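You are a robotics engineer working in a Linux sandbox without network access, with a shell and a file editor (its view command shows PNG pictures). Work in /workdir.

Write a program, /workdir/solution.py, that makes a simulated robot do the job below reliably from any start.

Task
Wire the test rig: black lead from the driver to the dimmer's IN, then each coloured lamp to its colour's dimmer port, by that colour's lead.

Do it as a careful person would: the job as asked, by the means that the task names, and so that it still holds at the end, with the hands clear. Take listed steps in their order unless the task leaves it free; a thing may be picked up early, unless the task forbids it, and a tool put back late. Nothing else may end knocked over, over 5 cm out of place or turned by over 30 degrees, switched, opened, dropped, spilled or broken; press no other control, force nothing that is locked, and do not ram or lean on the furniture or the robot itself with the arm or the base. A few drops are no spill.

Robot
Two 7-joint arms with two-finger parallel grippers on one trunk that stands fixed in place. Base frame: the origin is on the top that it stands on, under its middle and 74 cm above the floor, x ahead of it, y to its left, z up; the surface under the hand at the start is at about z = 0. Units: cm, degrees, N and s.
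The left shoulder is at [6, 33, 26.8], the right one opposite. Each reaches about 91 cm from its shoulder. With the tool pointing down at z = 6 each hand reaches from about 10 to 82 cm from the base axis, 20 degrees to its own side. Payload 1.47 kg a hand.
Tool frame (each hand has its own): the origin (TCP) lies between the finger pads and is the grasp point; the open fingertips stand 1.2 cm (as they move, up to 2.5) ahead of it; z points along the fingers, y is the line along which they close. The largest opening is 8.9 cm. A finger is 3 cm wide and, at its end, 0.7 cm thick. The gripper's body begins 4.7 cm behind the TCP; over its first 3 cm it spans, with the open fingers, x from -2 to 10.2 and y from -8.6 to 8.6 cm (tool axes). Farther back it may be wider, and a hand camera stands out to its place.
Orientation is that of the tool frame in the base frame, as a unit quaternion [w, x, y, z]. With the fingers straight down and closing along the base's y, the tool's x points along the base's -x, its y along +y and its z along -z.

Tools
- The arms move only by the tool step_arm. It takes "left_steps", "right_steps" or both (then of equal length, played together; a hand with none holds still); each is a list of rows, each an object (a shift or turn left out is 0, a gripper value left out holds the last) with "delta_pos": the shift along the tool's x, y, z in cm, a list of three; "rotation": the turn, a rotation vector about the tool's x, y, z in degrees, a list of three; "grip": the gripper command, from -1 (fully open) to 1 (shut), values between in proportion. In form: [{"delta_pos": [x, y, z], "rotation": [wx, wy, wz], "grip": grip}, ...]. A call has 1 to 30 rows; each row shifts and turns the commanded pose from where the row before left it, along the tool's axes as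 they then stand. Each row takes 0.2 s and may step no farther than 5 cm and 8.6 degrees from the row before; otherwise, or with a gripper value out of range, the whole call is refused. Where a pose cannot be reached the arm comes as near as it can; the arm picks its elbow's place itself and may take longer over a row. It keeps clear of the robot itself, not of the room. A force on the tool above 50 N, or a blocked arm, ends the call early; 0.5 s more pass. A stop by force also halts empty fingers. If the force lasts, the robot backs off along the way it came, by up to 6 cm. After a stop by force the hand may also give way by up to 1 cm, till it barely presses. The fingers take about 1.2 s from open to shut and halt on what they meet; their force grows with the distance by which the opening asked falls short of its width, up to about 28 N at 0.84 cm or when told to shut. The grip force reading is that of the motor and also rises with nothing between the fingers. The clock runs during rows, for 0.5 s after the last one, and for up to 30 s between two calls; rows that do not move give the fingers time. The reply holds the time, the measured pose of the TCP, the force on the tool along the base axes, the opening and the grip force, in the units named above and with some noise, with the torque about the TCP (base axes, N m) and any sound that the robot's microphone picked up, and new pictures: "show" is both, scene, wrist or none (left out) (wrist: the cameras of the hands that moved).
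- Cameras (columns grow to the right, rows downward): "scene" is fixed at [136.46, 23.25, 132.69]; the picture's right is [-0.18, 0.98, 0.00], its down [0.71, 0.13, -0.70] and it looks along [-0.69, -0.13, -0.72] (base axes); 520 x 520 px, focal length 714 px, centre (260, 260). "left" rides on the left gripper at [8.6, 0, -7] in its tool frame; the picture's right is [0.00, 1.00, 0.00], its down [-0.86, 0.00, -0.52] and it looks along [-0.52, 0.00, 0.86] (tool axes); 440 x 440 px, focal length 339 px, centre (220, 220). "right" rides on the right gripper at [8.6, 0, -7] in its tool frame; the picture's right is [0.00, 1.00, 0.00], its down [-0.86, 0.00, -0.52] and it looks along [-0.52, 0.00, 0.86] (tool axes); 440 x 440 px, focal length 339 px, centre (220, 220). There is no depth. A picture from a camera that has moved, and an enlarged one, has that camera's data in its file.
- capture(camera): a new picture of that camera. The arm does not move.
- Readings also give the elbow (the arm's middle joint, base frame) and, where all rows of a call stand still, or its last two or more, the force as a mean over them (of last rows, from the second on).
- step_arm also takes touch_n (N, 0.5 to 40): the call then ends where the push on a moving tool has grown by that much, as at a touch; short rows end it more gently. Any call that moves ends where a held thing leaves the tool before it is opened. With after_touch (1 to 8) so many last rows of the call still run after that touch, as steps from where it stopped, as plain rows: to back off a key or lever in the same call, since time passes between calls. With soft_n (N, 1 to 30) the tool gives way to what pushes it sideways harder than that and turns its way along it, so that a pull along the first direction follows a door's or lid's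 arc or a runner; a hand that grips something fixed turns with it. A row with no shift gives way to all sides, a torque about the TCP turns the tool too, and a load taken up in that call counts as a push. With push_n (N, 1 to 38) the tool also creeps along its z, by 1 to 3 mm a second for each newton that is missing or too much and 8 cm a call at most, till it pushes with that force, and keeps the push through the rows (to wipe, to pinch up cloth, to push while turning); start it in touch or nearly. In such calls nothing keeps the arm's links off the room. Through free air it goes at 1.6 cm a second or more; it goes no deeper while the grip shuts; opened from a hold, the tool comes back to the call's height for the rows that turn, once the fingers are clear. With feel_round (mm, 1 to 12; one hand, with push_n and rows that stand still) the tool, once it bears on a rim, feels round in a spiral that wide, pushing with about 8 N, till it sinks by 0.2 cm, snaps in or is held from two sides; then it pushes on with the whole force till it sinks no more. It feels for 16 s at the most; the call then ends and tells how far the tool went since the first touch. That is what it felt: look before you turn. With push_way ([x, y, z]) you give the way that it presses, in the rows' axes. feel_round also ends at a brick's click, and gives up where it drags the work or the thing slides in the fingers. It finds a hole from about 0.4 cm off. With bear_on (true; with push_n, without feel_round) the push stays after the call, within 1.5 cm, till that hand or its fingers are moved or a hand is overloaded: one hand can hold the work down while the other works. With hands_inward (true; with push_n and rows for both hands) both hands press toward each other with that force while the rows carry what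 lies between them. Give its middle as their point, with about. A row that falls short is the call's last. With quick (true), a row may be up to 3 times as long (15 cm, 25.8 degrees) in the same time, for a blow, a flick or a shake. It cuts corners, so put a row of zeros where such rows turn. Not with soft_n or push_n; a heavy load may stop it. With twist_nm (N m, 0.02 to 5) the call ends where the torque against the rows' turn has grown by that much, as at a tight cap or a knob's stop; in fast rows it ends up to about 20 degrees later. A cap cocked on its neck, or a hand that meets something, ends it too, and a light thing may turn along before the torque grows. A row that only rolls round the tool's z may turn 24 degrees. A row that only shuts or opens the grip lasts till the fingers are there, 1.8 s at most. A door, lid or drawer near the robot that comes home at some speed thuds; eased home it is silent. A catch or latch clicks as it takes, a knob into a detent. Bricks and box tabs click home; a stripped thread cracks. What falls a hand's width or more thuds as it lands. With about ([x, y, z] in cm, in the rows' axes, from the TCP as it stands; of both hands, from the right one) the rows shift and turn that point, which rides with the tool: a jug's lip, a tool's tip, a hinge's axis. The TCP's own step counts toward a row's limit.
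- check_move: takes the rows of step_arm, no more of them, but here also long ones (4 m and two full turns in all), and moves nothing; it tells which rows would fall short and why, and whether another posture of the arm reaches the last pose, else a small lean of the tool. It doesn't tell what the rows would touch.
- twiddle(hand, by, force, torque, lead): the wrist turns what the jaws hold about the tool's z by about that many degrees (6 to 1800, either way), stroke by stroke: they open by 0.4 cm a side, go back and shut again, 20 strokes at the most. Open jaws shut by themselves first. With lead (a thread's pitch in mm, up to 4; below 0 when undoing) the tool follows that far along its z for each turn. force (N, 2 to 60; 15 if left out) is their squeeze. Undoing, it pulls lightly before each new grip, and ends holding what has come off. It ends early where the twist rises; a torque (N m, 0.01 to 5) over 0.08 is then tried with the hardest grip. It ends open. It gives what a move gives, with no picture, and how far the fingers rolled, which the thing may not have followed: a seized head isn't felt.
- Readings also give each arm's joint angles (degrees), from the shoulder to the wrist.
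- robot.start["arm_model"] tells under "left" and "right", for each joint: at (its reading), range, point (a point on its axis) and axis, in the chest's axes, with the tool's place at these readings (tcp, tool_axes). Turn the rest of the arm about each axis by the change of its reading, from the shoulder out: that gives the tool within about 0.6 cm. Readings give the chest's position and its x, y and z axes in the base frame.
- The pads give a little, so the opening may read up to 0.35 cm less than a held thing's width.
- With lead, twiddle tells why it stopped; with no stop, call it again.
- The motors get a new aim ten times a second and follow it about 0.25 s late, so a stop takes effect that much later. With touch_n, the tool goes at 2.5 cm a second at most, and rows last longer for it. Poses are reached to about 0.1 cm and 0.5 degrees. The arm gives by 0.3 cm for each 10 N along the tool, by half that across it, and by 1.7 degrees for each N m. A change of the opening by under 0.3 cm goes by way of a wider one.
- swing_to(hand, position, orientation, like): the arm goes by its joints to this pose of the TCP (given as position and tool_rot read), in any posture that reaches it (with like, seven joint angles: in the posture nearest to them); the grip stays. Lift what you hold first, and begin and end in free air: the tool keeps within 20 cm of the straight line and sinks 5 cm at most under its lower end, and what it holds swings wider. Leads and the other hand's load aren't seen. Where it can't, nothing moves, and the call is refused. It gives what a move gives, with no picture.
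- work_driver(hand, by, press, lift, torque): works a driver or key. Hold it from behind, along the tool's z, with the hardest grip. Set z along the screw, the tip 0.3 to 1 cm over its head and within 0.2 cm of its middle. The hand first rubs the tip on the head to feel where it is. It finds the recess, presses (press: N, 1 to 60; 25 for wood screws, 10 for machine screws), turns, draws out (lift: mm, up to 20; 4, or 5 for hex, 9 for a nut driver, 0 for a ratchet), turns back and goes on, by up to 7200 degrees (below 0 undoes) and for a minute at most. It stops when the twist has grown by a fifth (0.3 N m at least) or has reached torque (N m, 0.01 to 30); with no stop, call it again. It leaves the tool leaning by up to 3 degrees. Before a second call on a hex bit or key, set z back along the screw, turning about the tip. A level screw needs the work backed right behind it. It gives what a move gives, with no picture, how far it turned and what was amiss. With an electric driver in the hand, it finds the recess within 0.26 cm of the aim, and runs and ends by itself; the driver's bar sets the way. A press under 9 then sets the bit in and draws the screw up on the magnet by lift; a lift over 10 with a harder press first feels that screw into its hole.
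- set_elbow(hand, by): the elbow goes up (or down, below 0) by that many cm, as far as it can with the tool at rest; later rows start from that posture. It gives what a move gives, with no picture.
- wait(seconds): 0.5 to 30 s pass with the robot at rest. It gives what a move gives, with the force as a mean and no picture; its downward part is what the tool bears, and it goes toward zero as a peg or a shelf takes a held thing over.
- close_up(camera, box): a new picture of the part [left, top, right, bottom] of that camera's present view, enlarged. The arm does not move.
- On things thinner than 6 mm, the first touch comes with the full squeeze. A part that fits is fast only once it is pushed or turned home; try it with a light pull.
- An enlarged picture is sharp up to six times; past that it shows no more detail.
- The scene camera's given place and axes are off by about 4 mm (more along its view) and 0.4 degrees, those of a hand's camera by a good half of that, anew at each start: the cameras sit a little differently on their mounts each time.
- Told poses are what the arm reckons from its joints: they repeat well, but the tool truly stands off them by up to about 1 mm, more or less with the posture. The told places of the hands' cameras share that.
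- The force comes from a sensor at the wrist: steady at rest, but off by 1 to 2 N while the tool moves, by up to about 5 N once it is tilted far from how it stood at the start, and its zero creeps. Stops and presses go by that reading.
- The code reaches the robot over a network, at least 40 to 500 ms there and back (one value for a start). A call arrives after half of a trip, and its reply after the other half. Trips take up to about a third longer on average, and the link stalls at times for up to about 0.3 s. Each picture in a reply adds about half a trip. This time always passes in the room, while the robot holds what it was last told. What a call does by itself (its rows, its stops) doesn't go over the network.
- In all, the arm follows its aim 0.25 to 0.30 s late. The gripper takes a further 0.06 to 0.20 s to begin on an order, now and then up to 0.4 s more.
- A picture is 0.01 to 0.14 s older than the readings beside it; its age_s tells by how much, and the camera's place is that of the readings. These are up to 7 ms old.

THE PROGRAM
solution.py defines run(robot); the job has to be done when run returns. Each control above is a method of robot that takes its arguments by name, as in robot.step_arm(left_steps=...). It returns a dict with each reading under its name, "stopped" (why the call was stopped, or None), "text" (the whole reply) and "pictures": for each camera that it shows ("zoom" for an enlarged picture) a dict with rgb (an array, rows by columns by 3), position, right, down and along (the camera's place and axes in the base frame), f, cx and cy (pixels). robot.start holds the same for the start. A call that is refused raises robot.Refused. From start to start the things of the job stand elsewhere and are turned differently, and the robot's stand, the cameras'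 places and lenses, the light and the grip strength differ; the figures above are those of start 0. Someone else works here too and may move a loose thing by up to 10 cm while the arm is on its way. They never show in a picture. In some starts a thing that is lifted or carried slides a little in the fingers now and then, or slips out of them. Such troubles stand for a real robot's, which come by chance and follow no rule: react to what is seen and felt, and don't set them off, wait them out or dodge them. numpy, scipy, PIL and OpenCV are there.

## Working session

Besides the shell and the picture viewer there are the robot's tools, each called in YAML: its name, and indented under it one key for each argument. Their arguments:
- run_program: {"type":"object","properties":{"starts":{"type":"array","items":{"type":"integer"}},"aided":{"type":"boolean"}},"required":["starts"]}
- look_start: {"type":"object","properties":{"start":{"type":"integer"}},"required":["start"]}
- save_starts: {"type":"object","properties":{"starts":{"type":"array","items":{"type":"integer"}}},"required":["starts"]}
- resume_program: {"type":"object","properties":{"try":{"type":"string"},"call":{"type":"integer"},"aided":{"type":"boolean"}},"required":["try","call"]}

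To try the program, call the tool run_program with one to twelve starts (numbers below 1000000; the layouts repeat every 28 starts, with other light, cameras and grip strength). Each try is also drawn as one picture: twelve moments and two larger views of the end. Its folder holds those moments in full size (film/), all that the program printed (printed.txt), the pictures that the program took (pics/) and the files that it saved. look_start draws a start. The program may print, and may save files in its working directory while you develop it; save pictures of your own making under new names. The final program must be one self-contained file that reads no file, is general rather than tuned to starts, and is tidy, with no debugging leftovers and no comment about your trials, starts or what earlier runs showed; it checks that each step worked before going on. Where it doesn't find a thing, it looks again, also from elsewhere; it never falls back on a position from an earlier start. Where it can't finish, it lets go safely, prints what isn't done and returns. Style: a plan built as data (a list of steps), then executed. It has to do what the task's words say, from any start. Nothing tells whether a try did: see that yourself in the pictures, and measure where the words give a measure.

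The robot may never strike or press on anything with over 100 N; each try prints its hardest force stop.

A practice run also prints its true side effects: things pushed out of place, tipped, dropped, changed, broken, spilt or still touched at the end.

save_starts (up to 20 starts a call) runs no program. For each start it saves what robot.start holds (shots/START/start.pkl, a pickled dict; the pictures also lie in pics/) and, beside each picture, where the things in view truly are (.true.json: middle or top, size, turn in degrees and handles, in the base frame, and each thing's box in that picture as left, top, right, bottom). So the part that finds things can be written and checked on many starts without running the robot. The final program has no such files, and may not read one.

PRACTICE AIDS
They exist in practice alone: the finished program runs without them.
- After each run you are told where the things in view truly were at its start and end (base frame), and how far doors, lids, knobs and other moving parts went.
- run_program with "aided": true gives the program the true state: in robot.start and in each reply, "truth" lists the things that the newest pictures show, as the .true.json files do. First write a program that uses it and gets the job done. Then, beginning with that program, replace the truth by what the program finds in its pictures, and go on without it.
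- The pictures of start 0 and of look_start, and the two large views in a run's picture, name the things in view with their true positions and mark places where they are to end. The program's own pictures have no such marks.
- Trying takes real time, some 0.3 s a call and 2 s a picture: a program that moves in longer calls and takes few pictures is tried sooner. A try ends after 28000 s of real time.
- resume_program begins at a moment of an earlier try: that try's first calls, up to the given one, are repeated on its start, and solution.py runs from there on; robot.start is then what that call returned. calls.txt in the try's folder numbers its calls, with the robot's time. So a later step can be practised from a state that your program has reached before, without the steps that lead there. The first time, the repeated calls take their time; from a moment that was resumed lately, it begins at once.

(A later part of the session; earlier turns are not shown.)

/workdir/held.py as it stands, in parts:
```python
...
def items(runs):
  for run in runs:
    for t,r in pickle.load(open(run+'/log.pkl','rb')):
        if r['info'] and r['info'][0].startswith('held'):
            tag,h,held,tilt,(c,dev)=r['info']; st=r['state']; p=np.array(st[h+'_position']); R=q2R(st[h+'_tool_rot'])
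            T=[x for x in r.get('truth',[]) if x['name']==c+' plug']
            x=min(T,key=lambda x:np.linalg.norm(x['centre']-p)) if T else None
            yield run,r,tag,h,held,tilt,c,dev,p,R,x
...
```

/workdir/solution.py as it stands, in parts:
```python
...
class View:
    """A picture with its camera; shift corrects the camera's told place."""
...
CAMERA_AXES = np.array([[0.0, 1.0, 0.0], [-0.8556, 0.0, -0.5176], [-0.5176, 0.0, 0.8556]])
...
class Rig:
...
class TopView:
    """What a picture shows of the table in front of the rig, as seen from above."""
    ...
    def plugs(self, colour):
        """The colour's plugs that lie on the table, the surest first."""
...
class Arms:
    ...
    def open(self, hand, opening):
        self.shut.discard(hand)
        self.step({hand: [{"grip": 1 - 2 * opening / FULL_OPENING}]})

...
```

```bash
cd /workdir && sed -n 900,1431p solution.py
```

```text
    To lay out a lead draws its plugs clear of the rig; to plug it in puts one into its socket on the device;
    to secure it presses its plugs home again if a snag has tugged at the wiring since they went in.
    """
    action: str
    colour: str
    device: str = ""

    @property
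    def socket(self):
        return self.colour, self.device

    def __str__(self):
        return f"{self.action} the {self.colour} lead" + (f" at the {self.device}" if self.device else "")


PLAN = [
    *(Step("lay out", colour) for colour in ("blue", "red", "yellow", "black")),
    Step("plug in", "black", "driver"), Step("plug in", "black", "dimmer"),
    *(Step("plug in", colour, device) for colour in ("yellow", "red", "blue") for device in ("lamp", "dimmer")),
    *(Step("secure", colour) for colour in COLOURS),
]
SOCKETS = [step.socket for step in PLAN if step.device]
TRIES = {"lay out": 6, "plug in": 9, "secure": 1}
ROUNDS = 3

REACH = 61.0    # from the shoulder, as seen from above
HOVER_HEIGHT = 13.0
CARRY_HEIGHT = 8.5
PLUG_HELD = (1.15, 2.8)
LEAD_HELD = 0.1
SEEN_IN = 0.78  # share of a plug that is seen when it sits in its socket
TEST_PULL = 2.5
GIVE = 0.04     # cm by which arm and fingers yield for each newton


def name_sockets(candidates):
    """The best candidate for each socket; of the two black ones, the dimmer's is next to its coloured ports."""
    sockets, black = {}, []
    for _, name, place in sorted(candidates, key=lambda c: -c[0]):
        if name[0] != "black":
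            sockets.setdefault(name, place)
        elif all(np.linalg.norm(place - other) > 3 for other in black):
            black.append(place)
    ports = [place for name, place in sockets.items() if name[1] == "dimmer"]
    if ports and len(black) >= 2:
        black = sorted(black[:2], key=lambda place: min(np.linalg.norm(place - port) for port in ports))
        sockets["black", "dimmer"], sockets["black", "driver"] = black
    return sockets


def face_normal(sockets, about):
    places = np.array(list(sockets.values())) * [1, 1, 0]
    normal = np.cross(UP, np.linalg.svd(places - places.mean(0))[2][0])
    return normal * np.sign(normal @ about)


def pinpoint_socket(view, place, normal):
    """The middle of the socket that lies about at the place, from a near view."""
    spotted = [c for c in spot_sockets(view, normal) if np.linalg.norm(c[2] - place) < 2]
    if spotted:
        place = max(spotted, key=lambda c: c[0])[2]
    rim = plate_rim(view, place, normal)
    if rim is None:
        return place

    def misfit(shift):
        centre = place + [*shift, 0]
        return np.linalg.norm(view.on_plane(rim, centre, normal) - centre, axis=1) - SOCKET_RADIUS

    return place + [*least_squares(misfit, [0.0, 0.0]).x, 0]


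def near_any(place, places, distance):
    return any(np.linalg.norm((place - other)[:2]) < distance for other in places)


@dataclass
class Record:
    """What the earlier tries of a step came to."""
    tries: int = 0
    freed: int = 0
    snags: int = 0
    pushed: bool = False                            # whether a plug may have stayed in the socket
    mirages: list = field(default_factory=list)     # where a plug seemed to be, but was not
    misses: list = field(default_factory=list)      # where the plug could not be taken
    bad_spots: list = field(default_factory=list)   # where the lead could not be taken
    short_arm: str = ""                             # the hand that last failed to reach
    occupancy: float = 1.0                          # how much of the seated plug can be seen
    reason: str = "its turn did not come"


class Job:
    def __init__(self, robot):
        self.robot = robot
        self.arms = Arms(robot)
        self.lookouts = {hand: Pose(np.array([43.0, 4.5 + 20.5 * side, 32.0]), 0.0) for hand, side in SIDE.items()}
        self.rig = None
        self.done = set()
        self.doubted = set()
        self.strained = set()
        self.records = defaultdict(Record)
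        self.tops, self.surveyed = [], None

    @property
    def filled(self):
        return {step.socket for step in self.done | self.doubted if step.device}

    # -- looking

    def find_rig(self):
        arms = self.arms
        for hand in SIDE:
            arms.swing(hand, self.lookouts[hand])
        pictures, candidates = [], []
        for shift in ((0, 0, 0), (-3, 10, -8), (-3, -10, -8), (10, 0, 0), (5, 15, 0), (5, -20, 0)):
            arms.move({hand: [self.lookouts[hand].moved(shift)] for hand in SIDE}, opening=FULL_OPENING)
            for hand in SIDE:
                pictures.append((hand, arms.picture(hand)))
                candidates += spot_sockets(View(pictures[-1][1]), heading(0))
            sockets = name_sockets(candidates)
            if len(sockets) == len(SOCKETS):
                break
        else:
            raise Setback("the rig's sockets were not all found")
        normal = face_normal(sockets, heading(0))
        names = sorted(sockets, key=lambda name: sockets[name][1])
        near = {}
        for pair in zip(names[4:], names[:4]):
            arms.move({hand: [Pose(sockets[name] + 10 * normal + 6 * UP, yaw_of(normal), 25.0)]
                       for hand, name in zip(SIDE, pair)})
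            near.update({name: (hand, arms.picture(hand)) for hand, name in zip(SIDE, pair)})
        pictures += near.values()
        for hand in SIDE:
            arms.camera_shift[hand] = camera_shift([p for h, p in pictures if h == hand], arms.opening(hand))
        sockets = {name: pinpoint_socket(arms.view_of(*near[name]), sockets[name], normal) for name in names}
        self.rig = rig = Rig(sockets, face_normal(sockets, normal))
        self.lookouts = {hand: Pose(rig.world([19.0, np.mean(rig.ends) + 20.5 * side, 32.0]), yaw_of(rig.normal))
                         for hand, side in SIDE.items()}

    def rising_to(self, hand, goal):
        """Waypoints that bring the empty hand up first and then to the goal."""
        pose = self.arms.pose(hand)
        return [pose.moved(max(0.0, HOVER_HEIGHT - pose.position[2]) * UP), goal]

    def top_view(self, hand):
        return TopView(self.arms.look(hand), self.rig, self.filled)

    def look_down(self, shift=(0, 0, 0)):
        arms = self.arms
        goals = {hand: self.lookouts[hand].moved(shift) for hand in SIDE}
        arms.move({hand: self.rising_to(hand, goal) for hand, goal in goals.items()}, opening=READY_OPENING)
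        for hand, goal in goals.items():
            if not arms.is_at(hand, goal):
                arms.swing(hand, goal)
        return [self.top_view(hand) for hand in SIDE]

    def occupancy(self, step):
        return max(top.occupancy(step.socket) for top in self.tops)

    def survey(self):
        """Looks over the table, and puts in doubt the steps whose plugs may have come out."""
        if self.arms.state is self.surveyed:
            return
        self.tops = self.look_down()
        self.surveyed = self.arms.state
        popped = self.arms.heard("pop")
        for step in [step for step in self.done if step.device]:
            occupancy = self.occupancy(step)
            if popped or occupancy < self.records[step].occupancy - 0.16:
                self.records[step].occupancy = occupancy
                self.doubt(step)

    def doubt(self, step):
        self.done.remove(step)
        self.doubted.add(step)

    def loose_plugs(self, step):
        """The loose plugs of the step's lead, from as many places as it takes to see them."""
        wanted = 2 - sum(colour == step.colour for colour, _ in self.filled)
        plugs, tops = [], self.tops
        for shift in ((-6, 12, -6), (-6, -14, -6), (6, 0, -8), None):
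            for plug in sorted((p for top in tops for p in top.plugs(step.colour)), key=lambda p: -p.score):
                if not near_any(plug.middle, [p.middle for p in plugs], 2):
                    plug.score -= 0.3 * near_any(plug.middle, self.records[step].mirages, 1)
                    plugs.append(plug)
            if shift is None or sum(plug.score > 0.58 for plug in plugs) >= wanted:
                break
            tops = self.look_down(shift)
            self.tops = self.tops + tops
        return sorted(plugs, key=lambda p: -p.score)[:wanted]

    def choose_hand(self, step, *places):
        def effort(hand):
            return max(self.arms.span(hand, place) for place in places) + 30 * (hand == self.records[step].short_arm)

        return min(SIDE, key=effort)

    def overreach(self, step, place):
        """By how much no one hand can reach both the place and the step's socket."""
        places = [place, self.rig.sockets.get(step.socket, place)]
        return max(0.0, min(max(self.arms.span(hand, p) for p in places) for hand in SIDE) - REACH)

    def hover(self, hand, plug):
        position = plug.middle * [1, 1, 0] + 1.5 * heading(plug.yaw) + HOVER_HEIGHT * UP
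        position = position + max(0.0, 4 - self.rig.local(position)[0]) * self.rig.normal
        bearing = self.arms.bearing(hand, position)
        return Pose(position, bearing + np.clip(wrap(plug.yaw + 180 - bearing), -160, 160))

    def approach(self, step, hand, plug, *places):
        """Brings the hand over the plug and the other hand clear of all the places; finds the plug again from there."""
        other = OTHER[hand]
        lookout = self.lookouts[other]
        room = max(SIDE[other] * (place - lookout.position)[1] for place in (plug.middle, *places)) + 30
        parked = lookout.moved([0, SIDE[other] * np.clip(room, 0, 55 - abs(lookout.position[1])), 0])
        for _ in range(3):
            self.arms.move({hand: [self.hover(hand, plug)], other: [parked]})
            top = self.top_view(hand)
            found = top.plugs(plug.colour)
            if not found and not self.arms.is_at(hand, self.hover(hand, plug)):
                self.records[step].short_arm = hand
                raise Setback("the plug is out of reach")
            if not found:
                self.records[step].mirages.append(plug.middle)
                raise Setback("the plug is not where it was seen")
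            before, plug = plug, max(found, key=lambda p: p.score - 0.02 * np.linalg.norm(p.middle - plug.middle))
            if np.linalg.norm(plug.middle - before.middle) < 2.5 and abs(wrap(plug.yaw - before.yaw)) < 25:
                break
        return top, plug

    # -- taking hold and letting go

    def take(self, step, hand, grasps):
        """Goes down in the first grasp that the arm reaches and shuts the hand, unless it lands on something."""
        arms = self.arms
        for grasp in grasps[:8]:
            pose = grasp.pose
            pose.yaw = arms.wrist_yaw(hand, pose.position, pose.yaw)
            above, near = (pose.moved(-back * pose.axes[:, 2]) for back in (8.0, 2.0))
            if not arms.reaches(hand, above, pose):
                self.records[step].short_arm = hand
                continue
            arms.go(hand, above, near, pace=2.5, opening=grasp.opening)
            easing = [pose.moved(-back * pose.axes[:, 2]) for back in (0.6, 0.4, 0.27, 0.17, 0.08, 0.0)]
            arms.move({hand: easing}, pace=0.5, touch_n=6)
            if arms.pose(hand).position[2] < pose.position[2] + 0.4:
                sunk = sunk_pose(self.rig, grasp)
                if np.linalg.norm(sunk.position - pose.position) > 0.06:
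                    arms.open(hand, grasp.width + 0.2)
                    arms.move({hand: [sunk]}, pace=0.3, touch_n=6)
                arms.close(hand)
            return grasp
        return None

    def let_go(self, hand):
        """Opens the hand a little and draws it back along its fingers."""
        arms = self.arms
        pose = arms.pose(hand)
        if hand in arms.shut:
            play = 1.0 if self.rig.local(pose.position)[0] < 7.5 else 1.7
            arms.open(hand, min(arms.opening(hand) + play, FULL_OPENING))
        if pose.position[2] < HOVER_HEIGHT - 3:
            arms.move({hand: [pose.moved((pose.position[2] - HOVER_HEIGHT + 1) * pose.axes[:, 2])]}, pace=2.5)

    def put_down(self, hand):
        """Lowers what the hand may be carrying to the table, clear of the rig, and lets go."""
        arms = self.arms
        pose = arms.pose(hand)
        if hand in arms.shut and arms.opening(hand) > LEAD_HELD and pose.position[2] > 4:
            away = pose.moved(max(0.0, 9 - self.rig.local(pose.position)[0]) * self.rig.normal)
            arms.move({hand: [away]}, pace=1.0)
            arms.move({hand: [away.moved((3.0 - away.position[2]) * UP)]}, pace=0.5, touch_n=4)
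        self.let_go(hand)

    def draw(self, step, hand, waypoints, pace):
        """Moves a hand that holds a lead; where that snags, it stops and gives slack before a plug is pulled out."""
        arms, record = self.arms, self.records[step]
        start = arms.pose(hand).position
        for _ in range(3):
            arrived = arms.move({hand: waypoints}, pace=pace, touch_n=min(5.5 + pace + 1.5 * record.snags, 15))
            taut = np.linalg.norm(arms.force(hand)) > (3.5 if arrived else 2.2)
            if taut:
                self.strained |= self.filled
            if not arms.holds(hand, (LEAD_HELD, PLUG_HELD[1])):
                raise Setback("the lead slipped out of the fingers")
            if arrived:
                return
            if not arms.state["stopped"]:
                record.short_arm = hand
            elif taut:
                record.snags += 1
                back = start - arms.pose(hand).position
                arms.move({hand: [arms.pose(hand).moved(4 * back / max(4.0, np.linalg.norm(back)))]}, pace=1.0)
                raise Setback("the lead snagged")
            waypoints = waypoints[-1:]
        raise Setback("the lead could not be moved to its place")

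    def free_plug(self, step, hand, top, plug, far_end):
        """Draws a plug that the fingers cannot get at into the open, by its lead."""
        arms, record = self.arms, self.records[step]
        record.freed += 1

        def options():
            path = top.trace(plug)
            return path, [g for g in lead_grasps(top, plug, path) if not near_any(g.pose.position, record.bad_spots, 1.5)]

        path, grasps = options()
        if not grasps or grasps[0].cost > 6:
            out, along, _ = self.rig.local(plug.middle - 10 * heading(plug.yaw))
            overview = Pose(self.rig.world([max(out + 3, 9), along, 27]), yaw_of(self.rig.normal))
            arms.move({hand: self.rising_to(hand, overview)})
            top = self.top_view(hand)
            path, grasps = options()
        grasp = self.take(step, hand, grasps)
        if grasp is None:
            raise Setback("neither the plug nor its lead can be got at")
        record.bad_spots.append(grasp.pose.position)
        if not arms.holds(hand, (LEAD_HELD, grasp.width + 0.08)):
            raise Setback("the lead could not be taken on its own")
        pose = arms.pose(hand)
        path = path[:np.argmin(np.linalg.norm(path - pose.position, axis=1)) + 1]
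        shift = clearing_shift(self.tops, plug, path, far_end, 6 if step.device and record.freed > 1 else 3,
                               lambda grip, middle: max(arms.span(hand, grip) - REACH, self.overreach(step, middle)))
        lifted = pose.moved(1.7 * UP)
        self.draw(step, hand, [lifted, lifted.moved(shift)], 0.5)
        arms.move({hand: [pose.moved(shift + 0.3 * UP)]}, pace=0.5, touch_n=4)
        for any_record in self.records.values():
            any_record.bad_spots.clear()
        self.let_go(hand)

    def pick_up(self, step):
        """Takes the step's plug; gives the hand and how it holds the plug."""
        arms, record, socket = self.arms, self.records[step], self.rig.sockets[step.socket]
        other_socket = next(self.rig.sockets[name] for name in SOCKETS if name[0] == step.colour and name != step.socket)
        plugs = sorted(self.loose_plugs(step), key=lambda p: (p.score > 0.45, p.middle @ (socket - other_socket)))
        if not plugs:
            raise Setback("no loose plug is in sight")
        too_far = self.overreach(step, plugs[-1].middle) > 3
        places = [plugs[-1].middle] if too_far else [plugs[-1].middle, socket]
        hand = self.choose_hand(step, *places)
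        top, plug = self.approach(step, hand, plugs[-1], *places)
        hopeless = too_far or near_any(plug.middle, record.misses, 1.5)
        if hopeless or self.take(step, hand, plug_grasps(top, plug, bold=record.freed >= 3)) is None:
            record.misses.clear()
            self.free_plug(step, hand, top, plug, plugs[0].middle if len(plugs) == 2 else other_socket)
            raise Setback("the plug first had to be drawn into the open")
        record.misses.append(plug.middle)
        pose = arms.pose(hand)
        if not arms.holds(hand, (PLUG_HELD[0], PLUG_WIDTH + 0.06 + 0.012 * abs(pose.roll))):
            raise Setback("the plug was not gripped squarely")
        middle = plug.middle * [1, 1, np.cos(np.radians(pose.roll)) + abs(np.sin(np.radians(pose.roll)))]
        x, _, z = pose.axes.T @ (middle - pose.position)
        self.carry(step, hand, pose.moved(pose.axes[:, 2] * (CARRY_HEIGHT - pose.position[2]) / pose.axes[2, 2]))
        hold = self.check_hold(step, hand, Hold(x, z, pose.tilt))
        record.misses.clear()
        return hand, hold

    def carry(self, step, hand, goal):
        self.draw(step, hand, [goal], 1.5)
        if not self.arms.holds(hand, PLUG_HELD):
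            raise Setback("the plug slipped out of the fingers")

    def check_hold(self, step, hand, hold):
        """Looks how the plug sits in the fingers now; a lead caught on top of it is put up with only at the last."""
        view, shift = self.arms.look(hand, HAND_BOX), self.arms.camera_shift[hand]
        hold = find_hold(view, shift, step.colour, hold)
        if hold is None or not hold.is_sound():
            raise Setback("the plug does not sit well in the fingers")
        if self.records[step].tries < 6 and carries_other_lead(view, shift, step.colour, hold):
            raise Setback("another lead came up with the plug")
        return hold

    # -- plugging in

    def facing(self, step, hold, gap, rise=0.0):
        """The pose that puts the held plug's pin in front of the step's socket by the gap."""
        middle = self.rig.sockets[step.socket] + (PIN_TIP + gap) * self.rig.normal + rise * UP
        pose = Pose(middle, yaw_of(self.rig.normal), hold.tilt)
        return pose.moved(-pose.axes @ hold.middle)

    def push(self, hand, force, **options):
        """Presses the held plug toward the rig; tells whether it snapped in."""
        arms = self.arms
        arms.heard("snap")
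        arms.step({hand: [{}] * 10}, push_n=force, push_way=(arms.pose(hand).axes.T @ -self.rig.normal).tolist(), **options)
        return arms.heard("snap")

    def resists_pull(self, hand):
        """Tries the held plug with a light pull, and eases off again."""
        arms, normal = self.arms, self.rig.normal
        start, pull = arms.pose(hand).position, -arms.force(hand) @ normal
        for _ in range(4):
            arms.nudge(hand, GIVE * (TEST_PULL + 1.5 - pull) * normal)
            pull = -arms.force(hand) @ normal
            if pull > TEST_PULL:
                break
        drawn = (arms.pose(hand).position - start) @ normal
        arms.nudge(hand, -GIVE * (pull + 1) * normal)
        return pull > TEST_PULL and drawn < 0.4 and arms.holds(hand, PLUG_HELD)

    def withdraw(self, hand):
        self.arms.go(hand, self.arms.pose(hand).moved(2.5 * self.rig.normal), pace=1.0)
        self.arms.heard("pop")

    def insert(self, step):
        arms = self.arms
        hand, hold = self.pick_up(step)
        self.carry(step, hand, self.facing(step, hold, 5.5, 2.4))
        for search in (5, 8, 8):
            hold = self.check_hold(step, hand, hold)
            arms.go(hand, self.facing(step, hold, 1.5, 2.0), self.facing(step, hold, 0.8), pace=1.2)
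            hold = self.check_hold(step, hand, hold)
            arms.go(hand, self.facing(step, hold, 0.6))
            self.records[step].pushed = True
            snapped = self.push(hand, 17, feel_round=search)
            depth = (self.facing(step, hold, 0.0).position - arms.pose(hand).position) @ self.rig.normal
            if snapped:
                self.push(hand, 14)
            elif 0.45 < depth < 1.3:
                snapped = self.push(hand, 24)
            if snapped and self.resists_pull(hand):
                self.records[step].occupancy = 1.0
                self.let_go(hand)
                return
            self.withdraw(hand)
            arms.go(hand, self.facing(step, hold, 5.5, 2.4), pace=1.0)
        raise Setback("the plug did not go home")

    def reseat(self, step):
        """Takes a plug that still sits in its socket, presses it home and tries it; if it can't, it goes by sight."""
        arms, socket = self.arms, self.rig.sockets[step.socket]
        self.doubted.discard(step)
        self.records[step].pushed = False
        hand = self.choose_hand(step, socket)
        other = OTHER[hand]
        pose = self.facing(step, Hold(-OVERHANG - 0.15, 2.1, WORK_TILT), PLUG_HALF - PIN_TIP)
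        arms.move({hand: [pose.moved(7 * UP)], other: [self.lookouts[other].moved([0, 12 * SIDE[other], 0])]})
        arms.move({hand: [pose]}, pace=0.5, touch_n=6)
        if arms.pose(hand).position[2] > pose.position[2] + 0.5:
            self.let_go(hand)
            if self.occupancy(step) < SEEN_IN:
                raise Setback("the socket cannot be got at")
            return
        arms.close(hand)
        if not arms.holds(hand, PLUG_HELD):
            raise Setback("the plug is out of its socket")
        self.push(hand, 17)
        if not self.resists_pull(hand):
            self.withdraw(hand)
            raise Setback("the plug has come loose")
        self.let_go(hand)

    # -- the plan

    def lay_out(self, step):
        plugs = sorted(self.loose_plugs(step), key=lambda p: (not too_near(self.rig, p), self.rig.local(p.middle)[0]))
        if plugs and too_near(self.rig, plugs[0]):
            hand = self.choose_hand(step, plugs[0].middle)
            top, plug = self.approach(step, hand, plugs[0], plugs[0].middle - 15 * heading(plugs[0].yaw))
            self.free_plug(step, hand, top, plug, plugs[1].middle if len(plugs) == 2 else None)
            raise Setback("a plug first had to be drawn into the open")

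    def plug_in(self, step):
        if step in self.doubted or self.records[step].pushed and self.occupancy(step) >= SEEN_IN:
            self.reseat(step)
        else:
            self.insert(step)
        self.strained.discard(step.socket)

    def secure(self, step):
        for plugged in [s for s in self.done if s.colour == step.colour and s.socket in self.strained]:
            self.records[plugged].tries = 0
            self.doubt(plugged)

    def next_step(self, plan):
        """The first step that is still to do and has tries left.

        Leads are laid out by turns, since one may be in another's way; no lamp is wired while the black lead is not in.
        """
        left = [step for step in plan if step not in self.done]
        if any(step.device and step.colour == "black" for step in left):
            left = [step for step in left if step.action == "lay out" or step.device and step.colour == "black"]
        left = [step for step in left if self.records[step].tries < TRIES[step.action]]
        laying = [step for step in left if step.action == "lay out"]
        return min(laying or left[:1], key=lambda step: self.records[step].tries // 3, default=None)

    def free_hands(self):
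        for hand in SIDE:
            with suppress(self.robot.Refused):
                self.put_down(hand)

    def attempt(self, step):
        actions = {"lay out": self.lay_out, "plug in": self.plug_in, "secure": self.secure}
        self.records[step].tries += 1
        try:
            actions[step.action](step)
            self.done.add(step)
        except (Setback, self.robot.Refused) as setback:
            self.records[step].reason = str(setback)
            self.free_hands()

    def execute(self, plan):
        """Works through the plan; steps that had to be passed over get another turn when the rest is done."""
        self.survey()
        for _ in range(ROUNDS):
            while step := self.next_step(plan):
                self.attempt(step)
                self.survey()
            self.done = {step for step in self.done if step.action != "secure"}
            for step in plan:
                if step not in self.done and step.action != "lay out":
                    self.records[step] = Record(reason=self.records[step].reason)

    def stand_clear(self):
        self.free_hands()
        with suppress(self.robot.Refused):
            self.arms.move({hand: self.rising_to(hand, self.lookouts[hand]) for hand in SIDE})


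def run(robot):
    job = Job(robot)
    try:
        job.find_rig()
        job.execute(PLAN)
    except Exception as trouble:
        print(f"Cannot go on: {trouble!r}.")
    job.stand_clear()
    left = [step for step in PLAN if step.device and step not in job.done]
    for step in left:
        print(f"Not done: {step} ({job.records[step].reason}).")
    if not left:
        print("The rig is wired.")
```

```bash
cd /workdir && ls runs | tail -32; cat build.sh final.sh ev.sh lg.sh; ls runs/027_start700016 | head; head -30 runs/027_start700016/calls.txt; cat runs/027_start700016/printed.txt
```

```text
023_start40038
023_start40039
023_start40047
024_start20035
025_start700000
025_start700004
025_start700007
025_start700009
025_start700012
025_start700015
025_start700018
025_start700020
025_start700022
025_start700025
026_start700001
026_start700002
026_start700003
026_start700005
026_start700006
026_start700008
026_start700010
026_start700011
026_start700013
027_start700014
027_start700016
027_start700017
027_start700019
027_start700021
027_start700023
027_start700024
027_start700026
027_start700027
#!/bin/bash
cd /workdir; cat src/[a-g]_*.py src/z_dev.py > solution.py; python3 -c "import solution"
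#!/bin/bash
cd /workdir; cat src/[a-g]_*.py | grep -vE '(^|[ :])(LOG|TAG)\(' > solution.py; python3 -c "import solution"; wc -l solution.py
#!/bin/bash
# only the eventful steps
for r in "$@"; do r=$(basename $r); echo "== $r"; ./lg.sh $r | awk '/STEP/{s=$0; sub(/STEP /,"",s); sub(/ the /," ",s); sub(/ lead( at the)?/,"",s)} /SETBACK|HEARD|OCCUP.* 0\.([0-7]|8[0-7]|8$)|CHECK|Trace|Error|limit|left the tool/{ $1="";$2="";$3=""; sub(/ +SETBACK/,""); sub(/(a|the) plug first had to be drawn into the open/,"FREED"); print s ":" $0}'; done
#!/bin/bash
# compact log
grep -v "socket (" runs/$1/log.txt | sed -E "s/Plug\(colour='([a-z]{3})[a-z]*', middle=\(\[ *([-0-9.]+) *, *([-0-9.]+) *, *[-0-9. ]+\]\), yaw=(-?[0-9]+)[.0-9]*, score=([0-9.]+)\)/\1(\2,\3,\4,\5)/g; s/Grasp\(pose=Pose\(position=\(//; s/Step\(colour=//; s/; the commanded pose.*(measured one|got|now l)//; s/stopped in row [0-9]+ //; s/it sank and bears again, or is held from two sides/sank/; s/the force on the tool changed by as much as was asked/touch/; s/opening=/o/; s/cost=/c/; s/yaw=/y/; s/tilt=/t/; s/roll=/r/; s/  +/ /g" | cut -c1-170
calls.txt
film
film.png
pics
printed.txt
solution.py
1 3.8 s swing_to
2 8.1 s swing_to
3 9.3 s step_arm
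4 9.7 s capture
5 10.9 s capture
6 14.1 s step_arm
7 14.5 s capture
8 15.1 s capture
9 17.6 s step_arm
10 18.0 s capture
11 18.6 s capture
12 20.4 s step_arm
13 20.8 s capture
14 21.4 s capture
15 23.9 s step_arm
16 24.3 s capture
17 24.9 s capture
18 32.9 s step_arm
19 33.3 s capture
20 34.0 s capture
21 37.3 s step_arm
22 37.6 s capture
23 38.3 s capture
24 41.5 s step_arm
25 41.9 s capture
26 42.5 s capture
27 47.3 s step_arm
28 47.6 s capture
29 48.3 s check_move
30 50.5 s step_arm
The rig is wired.
```

```bash
cd /workdir && ./build.sh && md5sum solution.py && cat src/z_dev.py && cat why.py pic.py | head -80
```

```text
800f6feec12bd5919227103f531d934f  solution.py


import pickle, sys, traceback
_log, _lines, _tag, _st = [], [], [None], {"n": 0, "t": 0, "pics": 0}
np.set_printoptions(precision=2, suppress=True, legacy="1.25")
def LOG(*a):
    import re
    s = " ".join(str(x) for x in a)
    s = re.sub(r"(\.\d\d)\d+", r"\1", s).replace("array", "")
    _lines.append(f"[{_st['n']} p{_st['pics']-1} t{_st['t']:.0f}] " + s)
def TAG(*a): _tag[0] = tuple(x.socket if isinstance(x, Step) else x for x in a)
class _Proxy:
    def __init__(s, r): s._r = r; s.start = r.start; s.Refused = r.Refused; s.last = r.start
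    def __getattr__(s, name):
        def call(**kw):
            _st["n"] += 1
            rep = getattr(s._r, name)(**kw)
            if "time" in rep: _st["t"] = rep["time"]; s.last = rep
            if rep.get("heard") and rep.get("heard") != "snap": LOG("HEARD", rep["heard"])
            if rep.get("stopped") and "feel_round" not in kw: LOG("STOP", rep["stopped"][:110])
            if name == "check_move" and "short" in rep["text"]: LOG("CHECK", rep["text"][:200])
            _st["pics"] += len(rep.get("pictures", {}))
            f = sys._getframe(1); names = []
            while f: names.append(f.f_code.co_name); f = f.f_back
            who = [n for n in names if n in Job.__dict__]
            j = _st.get("job")
            _log.append((([n for n in who if n not in ("top_view", "look_down")] or [""])[0], dict(rep, call=name, kw=kw, n=_st["n"], info=_tag[0], state={k: v for k, v in s.last.items() if k not in ("pictures", "truth")},
                        shift=dict(j.arms.camera_shift), filled=set(j.filled), rig=j.rig and (dict(j.rig.sockets), j.rig.normal))))
            _tag[0] = None
            return rep
        return call
_run, _init = run, Job.__init__
def _init2(s, r): _init(s, r); _st["job"] = s
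Job.__init__ = _init2
def run(robot):
    try:
        _run(_Proxy(robot))
    except Exception:
        LOG(traceback.format_exc()); raise
    finally:
        pickle.dump(_log, open("log.pkl", "wb")); open("log.txt", "w").write("\n".join(_lines) + "\n")
_secure = Job.secure
def _secure2(s, step):
    if FORCE_SECURE: s.strained |= {n for n in s.filled if n[0] == step.colour}
    _secure(s, step)
Job.secure = _secure2
FORCE_SECURE = False
import pickle,sys,numpy as np,cv2
from solution import *
ims=[]
for spec in sys.argv[1:]:
    run,n,colour=spec.split(':'); n=int(n)
    log=pickle.load(open('runs/'+run+'/log.pkl','rb'))
    r=[r for t,r in log if r['n']==n][0]
    hand,p=list(r['pictures'].items())[0]
    tool=np.array([p["right"],p["down"],p["along"]]).T@CAMERA_AXES
    top=TopView(View(p,tool@r['shift'][hand]),Rig(*r['rig']),r['filled'])
    if not top.plugs(colour): print(spec,'none'); continue
    plug=top.plugs(colour)[0]
    apart=1-cv2.dilate(top.outline(plug),disk(2))
    thin,thick=(i*apart for i in top.clutter()); w=top.wired(colour)
    yaw=plug.yaw+180; spot=plug.middle+OVERHANG*heading(yaw)
    print(len(ims),spec,'crossed',top.crossed(plug,-1.3,1.3,.45),top.crossed(plug,-4.5,-1.3,.1),[round(under_fingers(top,i,spot,yaw,.6,2.3),2) for i in (thin,thick,w)],round(under_fingers(top,thin,spot,yaw,.6,1.4),2),len(plug_grasps(top,plug)))
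    c=top.cell(plug.middle); crop=lambda im:cv2.resize(cv2.getRectSubPix(np.uint8(np.clip(im,0,255)),(130,130),(float(c[0]),float(c[1]))),None,fx=1.3,fy=1.3)
    ims.append(np.vstack([crop(top.rgb),crop(np.dstack([thick,thin,w])*255)]))
while len(ims)%9: ims.append(ims[0]*0)
cv2.imwrite('v/a.png',np.vstack([np.hstack(ims[i:i+9]) for i in range(0,len(ims),9)])[:,:,::-1])
import pickle,sys,numpy as np,cv2
ims=[]
for spec in sys.argv[1:]:
    run,*ns=spec.split(':')
    log={r['n']:r for t,r in pickle.load(open('runs/'+run+'/log.pkl','rb'))}
    for n in ns:
        for p in log[int(n)]['pictures'].values():
            im=cv2.resize(np.uint8(p['rgb']),(380,380),interpolation=cv2.INTER_AREA); cv2.putText(im,run[4:]+':'+n,(3,14),0,.5,(255,0,255)); ims.append(im)
k=min(4,len(ims))
while len(ims)%k: ims.append(ims[0]*0)
cv2.imwrite('v/a.png',np.vstack([np.hstack(ims[i:i+k]) for i in range(0,len(ims),k)])[:,:,::-1])
```

run_program:
  starts: [700016,700025]

```text
start 700016: the program ran to its end; ended at 1111 s after 593 calls; force stops 0; side effects: none; picture: runs/028_start700016/film.png
truly, at the start (base frame, cm): blue lead middle [41.7, 11.6, 0.2]; blue plug middle [43.5, -7.8, 0.7], turned -68.0 degrees; blue plug middle [39.8, 30.9, 0.7], turned 108.0 degrees; black lead middle [32.2, -14.1, 0.2]; black plug middle [29.5, -33.1, 0.7], turned -80.0 degrees; black plug middle [37.2, 4.5, 0.7], turned 78.0 degrees; yellow lead middle [34.3, 8.0, 0.3]; yellow plug middle [35.0, -17.9, 0.7], turned -143.0 degrees; yellow plug middle [33.9, 33.9, 0.7], turned 122.0 degrees; red lead middle [28.3, 14.4, 0.2]; red plug middle [28.7, -11.6, 0.7], turned -95.0 degrees; red plug middle [27.8, 40.4, 0.7], turned 89.0 degrees
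truly, at the end (base frame, cm): blue lead middle [35.6, 18.0, 2.1]; blue plug middle [25.6, 12.2, 4.3], turned -164.0 degrees; blue plug middle [25.6, 24.5, 4.3], turned -170.0 degrees; black lead middle [34.4, -11.5, 2.4]; black plug middle [25.6, -15.0, 4.2], turned 27.0 degrees; black plug middle [25.5, -2.2, 4.2], turned 78.0 degrees; yellow lead middle [35.9, 20.6, 2.2]; yellow plug middle [25.6, 2.6, 4.3], turned 166.0 degrees; yellow plug middle [25.5, 37.5, 4.2], turned 103.0 degrees; red lead middle [35.7, -8.8, 1.9]; red plug middle [25.6, -27.5, 4.3], turned 174.0 degrees; red plug middle [25.6, 7.4, 4.3], turned 161.0 degrees
The rig is wired.

start 700025: the program ran to its end; ended at 689 s after 373 calls; force stops 0; side effects: none; picture: runs/028_start700025/film.png
truly, at the start (base frame, cm): blue lead middle [35.7, 13.3, 0.3]; blue plug middle [31.7, -5.7, 0.8], turned -104.0 degrees; blue plug middle [38.1, 32.6, 0.7], turned 48.0 degrees; black lead middle [43.1, -3.4, 0.2]; black plug middle [45.2, -22.7, 0.7], turned -65.0 degrees; black plug middle [40.8, 16.0, 0.7], turned 114.0 degrees; yellow lead middle [34.0, 13.0, 0.3]; yellow plug middle [37.3, -12.5, 0.7], turned -101.0 degrees; yellow plug middle [29.8, 38.6, 0.7], turned 145.0 degrees; red lead middle [32.6, 2.2, 0.2]; red plug middle [35.6, -23.5, 0.7], turned -89.0 degrees; red plug middle [29.4, 28.0, 0.7], turned 94.0 degrees
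truly, at the end (base frame, cm): blue lead middle [35.6, 18.5, 2.1]; blue plug middle [25.6, 12.2, 4.3], turned -159.0 degrees; blue plug middle [25.5, 24.5, 4.2], turned -160.0 degrees; black lead middle [34.8, -6.3, 2.6]; black plug middle [25.6, -15.0, 4.2], turned -108.0 degrees; black plug middle [25.5, -2.2, 4.2], turned -110.0 degrees; yellow lead middle [35.8, 20.0, 2.0]; yellow plug middle [25.6, 2.6, 4.2], turned -157.0 degrees; yellow plug middle [25.5, 37.5, 4.2], turned -148.0 degrees; red lead middle [35.2, -9.5, 1.5]; red plug middle [25.6, -27.5, 4.2], turned -124.0 degrees; red plug middle [25.6, 7.4, 4.3], turned -176.0 degrees
The rig is wired.
```

```bash
cd /workdir && ./ev.sh runs/028_*
```

```text
== 028_start700016
[26 p15 t41] lay out red: FREED
[41 p18 t70] lay out red: FREED
[54 p21 t95] lay out black: FREED
[134 p42 t255] plug in yellow dimmer: FREED
[149 p46 t289] plug in yellow dimmer: FREED
[165 p50 t329] plug in yellow dimmer: the plug is not where it was seen
[173 p55 t342] plug in yellow dimmer: the plug is not where it was seen
[187 p64 t366] plug in yellow dimmer: the plug is not where it was seen
[195 p69 t379] plug in yellow dimmer: the plug is not where it was seen
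[209 p78 t402] plug in yellow dimmer: the plug is not where it was seen
[223 p87 t425] plug in yellow dimmer: the plug is not where it was seen
[231 p92 t438] plug in yellow dimmer: the plug is not where it was seen
[245 p101 t462] plug in red lamp: the lead snagged
[271 p111 t509] plug in red lamp: the plug was not gripped squarely
[282 p114 t530] plug in red lamp: FREED
[318 p123 t599] plug in red dimmer: the plug is not where it was seen
[323 p126 t609] plug in red dimmer: the plug is not where it was seen
[337 p135 t631] plug in red dimmer: the plug is not where it was seen
[351 p144 t654] plug in red dimmer: the plug is not where it was seen
[365 p153 t677] plug in red dimmer: the plug is not where it was seen
[379 p162 t700] plug in red dimmer: the plug is not where it was seen
[384 p165 t709] plug in red dimmer: the plug is not where it was seen
[429 p186 t788] plug in blue lamp: FREED
[451 p195 t827] plug in blue lamp: FREED
[466 p199 t861] plug in blue lamp: FREED
== 028_start700025
[20 p11 t31] lay out red: FREED
[102 p32 t185] plug in yellow dimmer: FREED
[138 p41 t252] plug in red lamp:   OCCUPANCY plug in the black lead at the driver 0.85
[183 p53 t333] plug in blue lamp: FREED
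[183 p53 t333] plug in blue lamp:   OCCUPANCY plug in the black lead at the driver 0.85
[198 p57 t364] plug in blue lamp: FREED
[235 p67 t438] plug in blue dimmer: the lead snagged
[252 p71 t471] plug in blue dimmer: FREED
[265 p74 t496] plug in blue dimmer:   OCCUPANCY plug in the black lead at the driver 0.85
[347 p90 t643] plug in yellow dimmer:   OCCUPANCY plug in the black lead at the driver 0.85
```

View /workdir/runs/028_start700016/film.png

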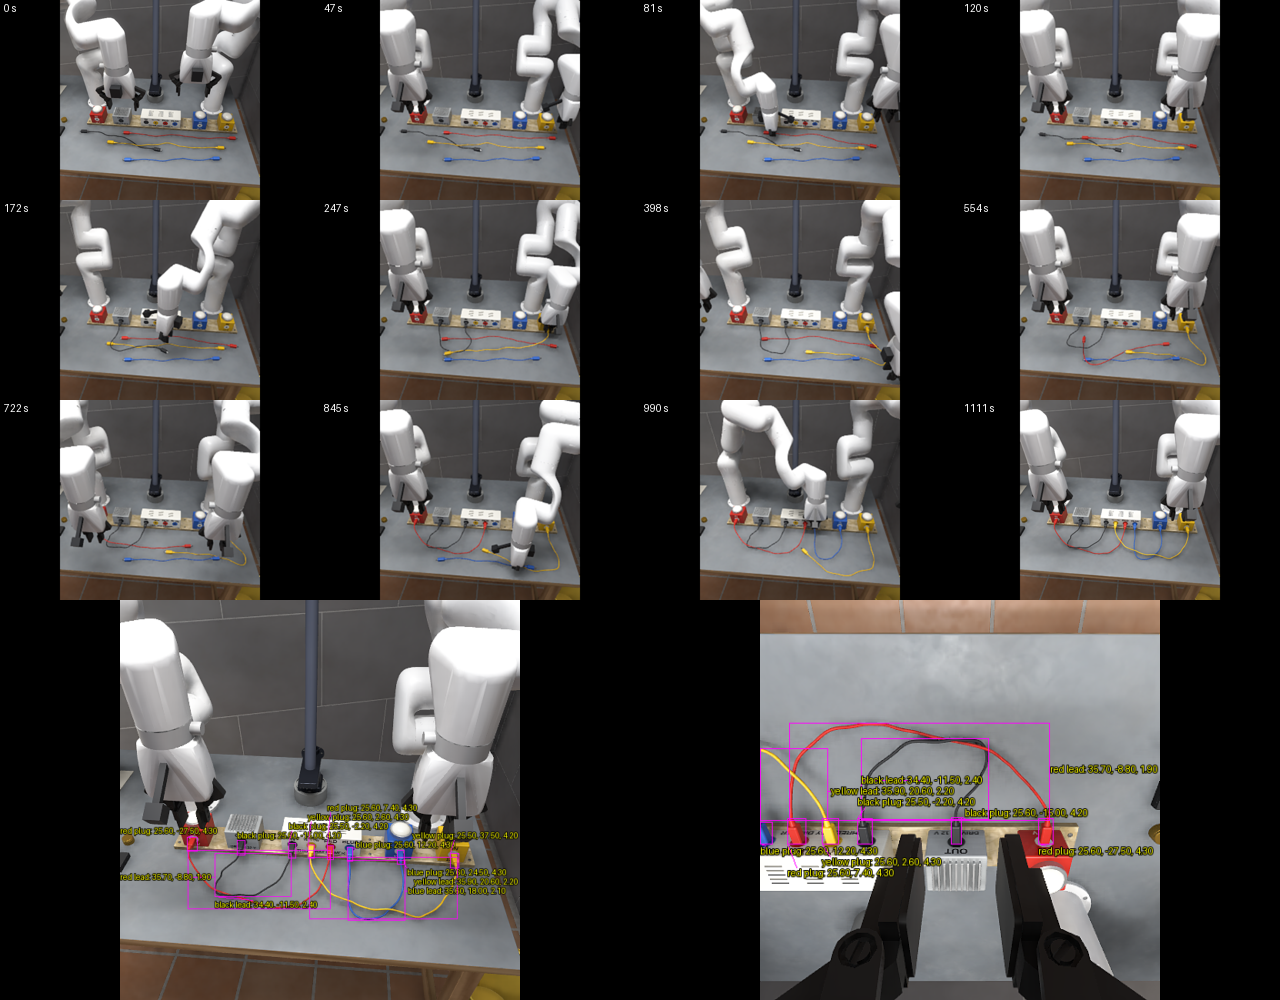

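```bash
cd /workdir && ./lg.sh 028_start700016 | sed -n '/\[149 /,/\[245 /p' | head -70; echo ....; ./lg.sh 028_start700016 | sed -n '/\[30[0-9] /,/\[400 /p' | head -60
```

```text
[149 p46 t289] STEP plug in the yellow lead at the dimmer
[149 p46 t289] survey [yel(40.62,-7.13,-64,0.86)]
[151 p47 t295] close [yel(40.71,-7.29,-63,0.82)]
[154 p48 t300] grasp right [37.89, 1.66, 2.52]), y89.25, t0.0, r0.0), o1.9, width=0.4, c3.5)
[156 p48 t308] down -0.02 [-0.3 0.2 -0.2]
[157 p48 t310] width 0.37 28.3
[157 p48 t310] shift [ 0. 18. 0.] (([38.39, 10.2 , 0.7 ]), -88.08)
[162 p48 t325] SETBACK the plug first had to be drawn into the open
[165 p50 t329] STEP plug in the yellow lead at the dimmer
[168 p52 t332] survey [yel(38.16,10.2,-87,0.87)]
[170 p53 t337] close []
[170 p53 t337] SETBACK the plug is not where it was seen
[173 p55 t342] STEP plug in the yellow lead at the dimmer
[182 p61 t354] survey [yel(38.16,10.18,-87,0.57), yel(51.45,40.39,-84,0.71)]
[184 p62 t360] close []
[184 p62 t360] SETBACK the plug is not where it was seen
[187 p64 t366] STEP plug in the yellow lead at the dimmer
[190 p66 t369] survey [yel(38.17,10.14,-87,0.58)]
[192 p67 t374] close []
[192 p67 t374] SETBACK the plug is not where it was seen
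[195 p69 t379] STEP plug in the yellow lead at the dimmer
[204 p75 t392] survey [yel(38.36,10.28,-88,0.18), yel(51.45,40.54,-82,0.43)]
[206 p76 t398] close []
[206 p76 t398] SETBACK the plug is not where it was seen
[209 p78 t402] STEP plug in the yellow lead at the dimmer
[218 p84 t415] survey [yel(38.16,10.16,-88,0.57), yel(51.43,40.6,-82,0.44)]
[220 p85 t420] close []
[220 p85 t420] SETBACK the plug is not where it was seen
[223 p87 t425] STEP plug in the yellow lead at the dimmer
[226 p89 t429] survey [yel(38.12,10.16,-89,0.58)]
[228 p90 t434] close []
[228 p90 t434] SETBACK the plug is not where it was seen
[231 p92 t438] STEP plug in the yellow lead at the dimmer
[240 p98 t451] survey [yel(38.42,10.32,-88,0.24), yel(51.42,40.64,-83,0.45)]
[242 p99 t457] close []
[242 p99 t457] SETBACK the plug is not where it was seen
[245 p101 t462] STEP plug in the red lead at the lamp
....
[300 p118 t563] down -0.04 [-0.5 0. -0.1]
[301 p118 t565] width 1.4 27.4
[303 p119 t568] hold [-0.67 2.16 7.96] 0.73 1.0
[303 p119 t568] other 0.0
[305 p120 t576] hold [-0.67 2.16 7.96] 0.73 0.96
[305 p120 t576] other 0.0
[307 p121 t580] hold [-0.67 2.16 7.96] 0.72 1.0
[307 p121 t580] other 0.0
[309 p121 t586] push snap [0.9 0.1 0.1] [[-0.89, 0.02, -0.05]]
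[309 p121 t586] depth 1.68
[310 p121 t589] push None [13.5 -1.2 -6. ] []
[313 p121 t592] pull 3.09 0.07 1
[318 p123 t599] OCCUPANCY plug in the black lead at the dimmer 0.91
[318 p123 t599] STEP plug in the red lead at the dimmer
[318 p123 t599] survey [red(34.3,18.6,96,0.65)]
[320 p124 t604] close []
[320 p124 t604] SETBACK the plug is not where it was seen
[323 p126 t609] OCCUPANCY plug in the black lead at the dimmer 0.88
[323 p126 t609] STEP plug in the red lead at the dimmer
[332 p132 t620] survey [red(34.3,18.6,96,0.40)]
[334 p133 t626] close []
[334 p133 t626] SETBACK the plug is not where it was seen
[337 p135 t631] STEP plug in the red lead at the dimmer
[346 p141 t644] survey [red(34.29,18.59,96,0.38)]
[348 p142 t650] close []
[348 p142 t650] SETBACK the plug is not where it was seen
[351 p144 t654] OCCUPANCY plug in the black lead at the dimmer 0.91
[351 p144 t654] STEP plug in the red lead at the dimmer
[360 p150 t667] survey [red(34.35,18.64,96,0.35)]
[362 p151 t673] close []
[362 p151 t673] SETBACK the plug is not where it was seen
[365 p153 t677] OCCUPANCY plug in the black lead at the dimmer 0.91
[365 p153 t677] STEP plug in the red lead at the dimmer
[374 p159 t689] survey [red(34.28,18.59,96,0.39)]
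[376 p160 t695] close []
[376 p160 t695] SETBACK the plug is not where it was seen
[379 p162 t700] STEP plug in the red lead at the dimmer
[379 p162 t700] survey [red(34.31,18.6,96,0.36), red(35.11,-20.92,-90,0.58)]
[381 p163 t704] close []
[381 p163 t704] SETBACK the plug is not where it was seen
[384 p165 t709] STEP plug in the red lead at the dimmer
[393 p171 t722] survey [red(34.26,18.63,97,0.38)]
[395 p172 t728] close []
[395 p172 t728] SETBACK the plug is not where it was seen
[398 p174 t732] STEP plug in the red lead at the dimmer
[407 p180 t744] survey [red(34.29,18.6,96,0.37)]
[409 p181 t750] close [red(34.29,18.62,95,0.84)]
[410 p181 t750] grasp left [34.37, 17.8 , 2.75]), y-84.75, t5.0, r0), o2.9, width=1.4, c0.0)
[412 p181 t756] down 0.03 [0.1 0.4 0.8]
[413 p181 t758] width 1.4 28.1
[415 p182 t761] hold [-0.65 2.19 4.7 ] 0.73 1.0
[417 p183 t767] hold [-0.65 2.23 1.7 ] 0.72 1.0
[419 p184 t770] hold [-0.7 2.27 0.2 ] 0.64 1.0
[421 p184 t776] push snap [2.1 0.3 0.3] [[-0.74, 0.01, 0.1]]
[421 p184 t776] depth 1.28
[422 p184 t779] push None [14.2 1. -4.1] []
[424 p184 t782] pull 7.00 0.07 0
[429 p186 t788] OCCUPANCY plug in the black lead at the dimmer 0.88
[429 p186 t788] STEP plug in the blue lead at the lamp
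[438 p192 t800] survey [blu(43.46,-7.78,-84,0.84), blu(39.8,30.92,94,0.57)]
```

```bash
cd /workdir && cat > miss.py <<'EOF'
import pickle,sys,numpy as np,cv2
from solution import *
ims=[]
for spec in sys.argv[1:]:
    run,n,colour=spec.split(':'); n=int(n)
    log=pickle.load(open('runs/'+run+'/log.pkl','rb'))
    r=[r for t,r in log if r['n']==n][0]
    hand,p=list(r['pictures'].items())[0]
    tool=np.array([p["right"],p["down"],p["along"]]).T@CAMERA_AXES
    top=TopView(View(p,tool@r['shift'][hand]),Rig(*r['rig']),r['filled'])
    print(spec,hand,[(np.round(q.middle,1),round(q.score,2)) for q in top.plugs(colour)], top.table.mean(), top.seen.mean())
    f=lambda im:cv2.resize(np.uint8(np.clip(im,0,255)),(300,300),interpolation=cv2.INTER_AREA)
    ims.append(np.vstack([f(p['rgb']),f(top.rgb),f(np.dstack([top.masks[colour],top.table*.5,top.seen*.5])*255)]))
cv2.imwrite('v/a.png',np.hstack(ims)[:,:,::-1])
EOF
R=028_start700016; python3 miss.py $R:170:yellow $R:320:red $R:409:red $R:184:yellow
```

```text
028_start700016:170:yellow left [] 0.0 0.773900293255132
028_start700016:320:red left [] 0.0 0.6133654773384764
028_start700016:409:red left [(array([34.3, 18.6,  0.7]), 0.84)] 0.5878339639949547 0.6104804494897375
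028_start700016:184:yellow left [] 0.40400565684363415 0.7178840347055001
```

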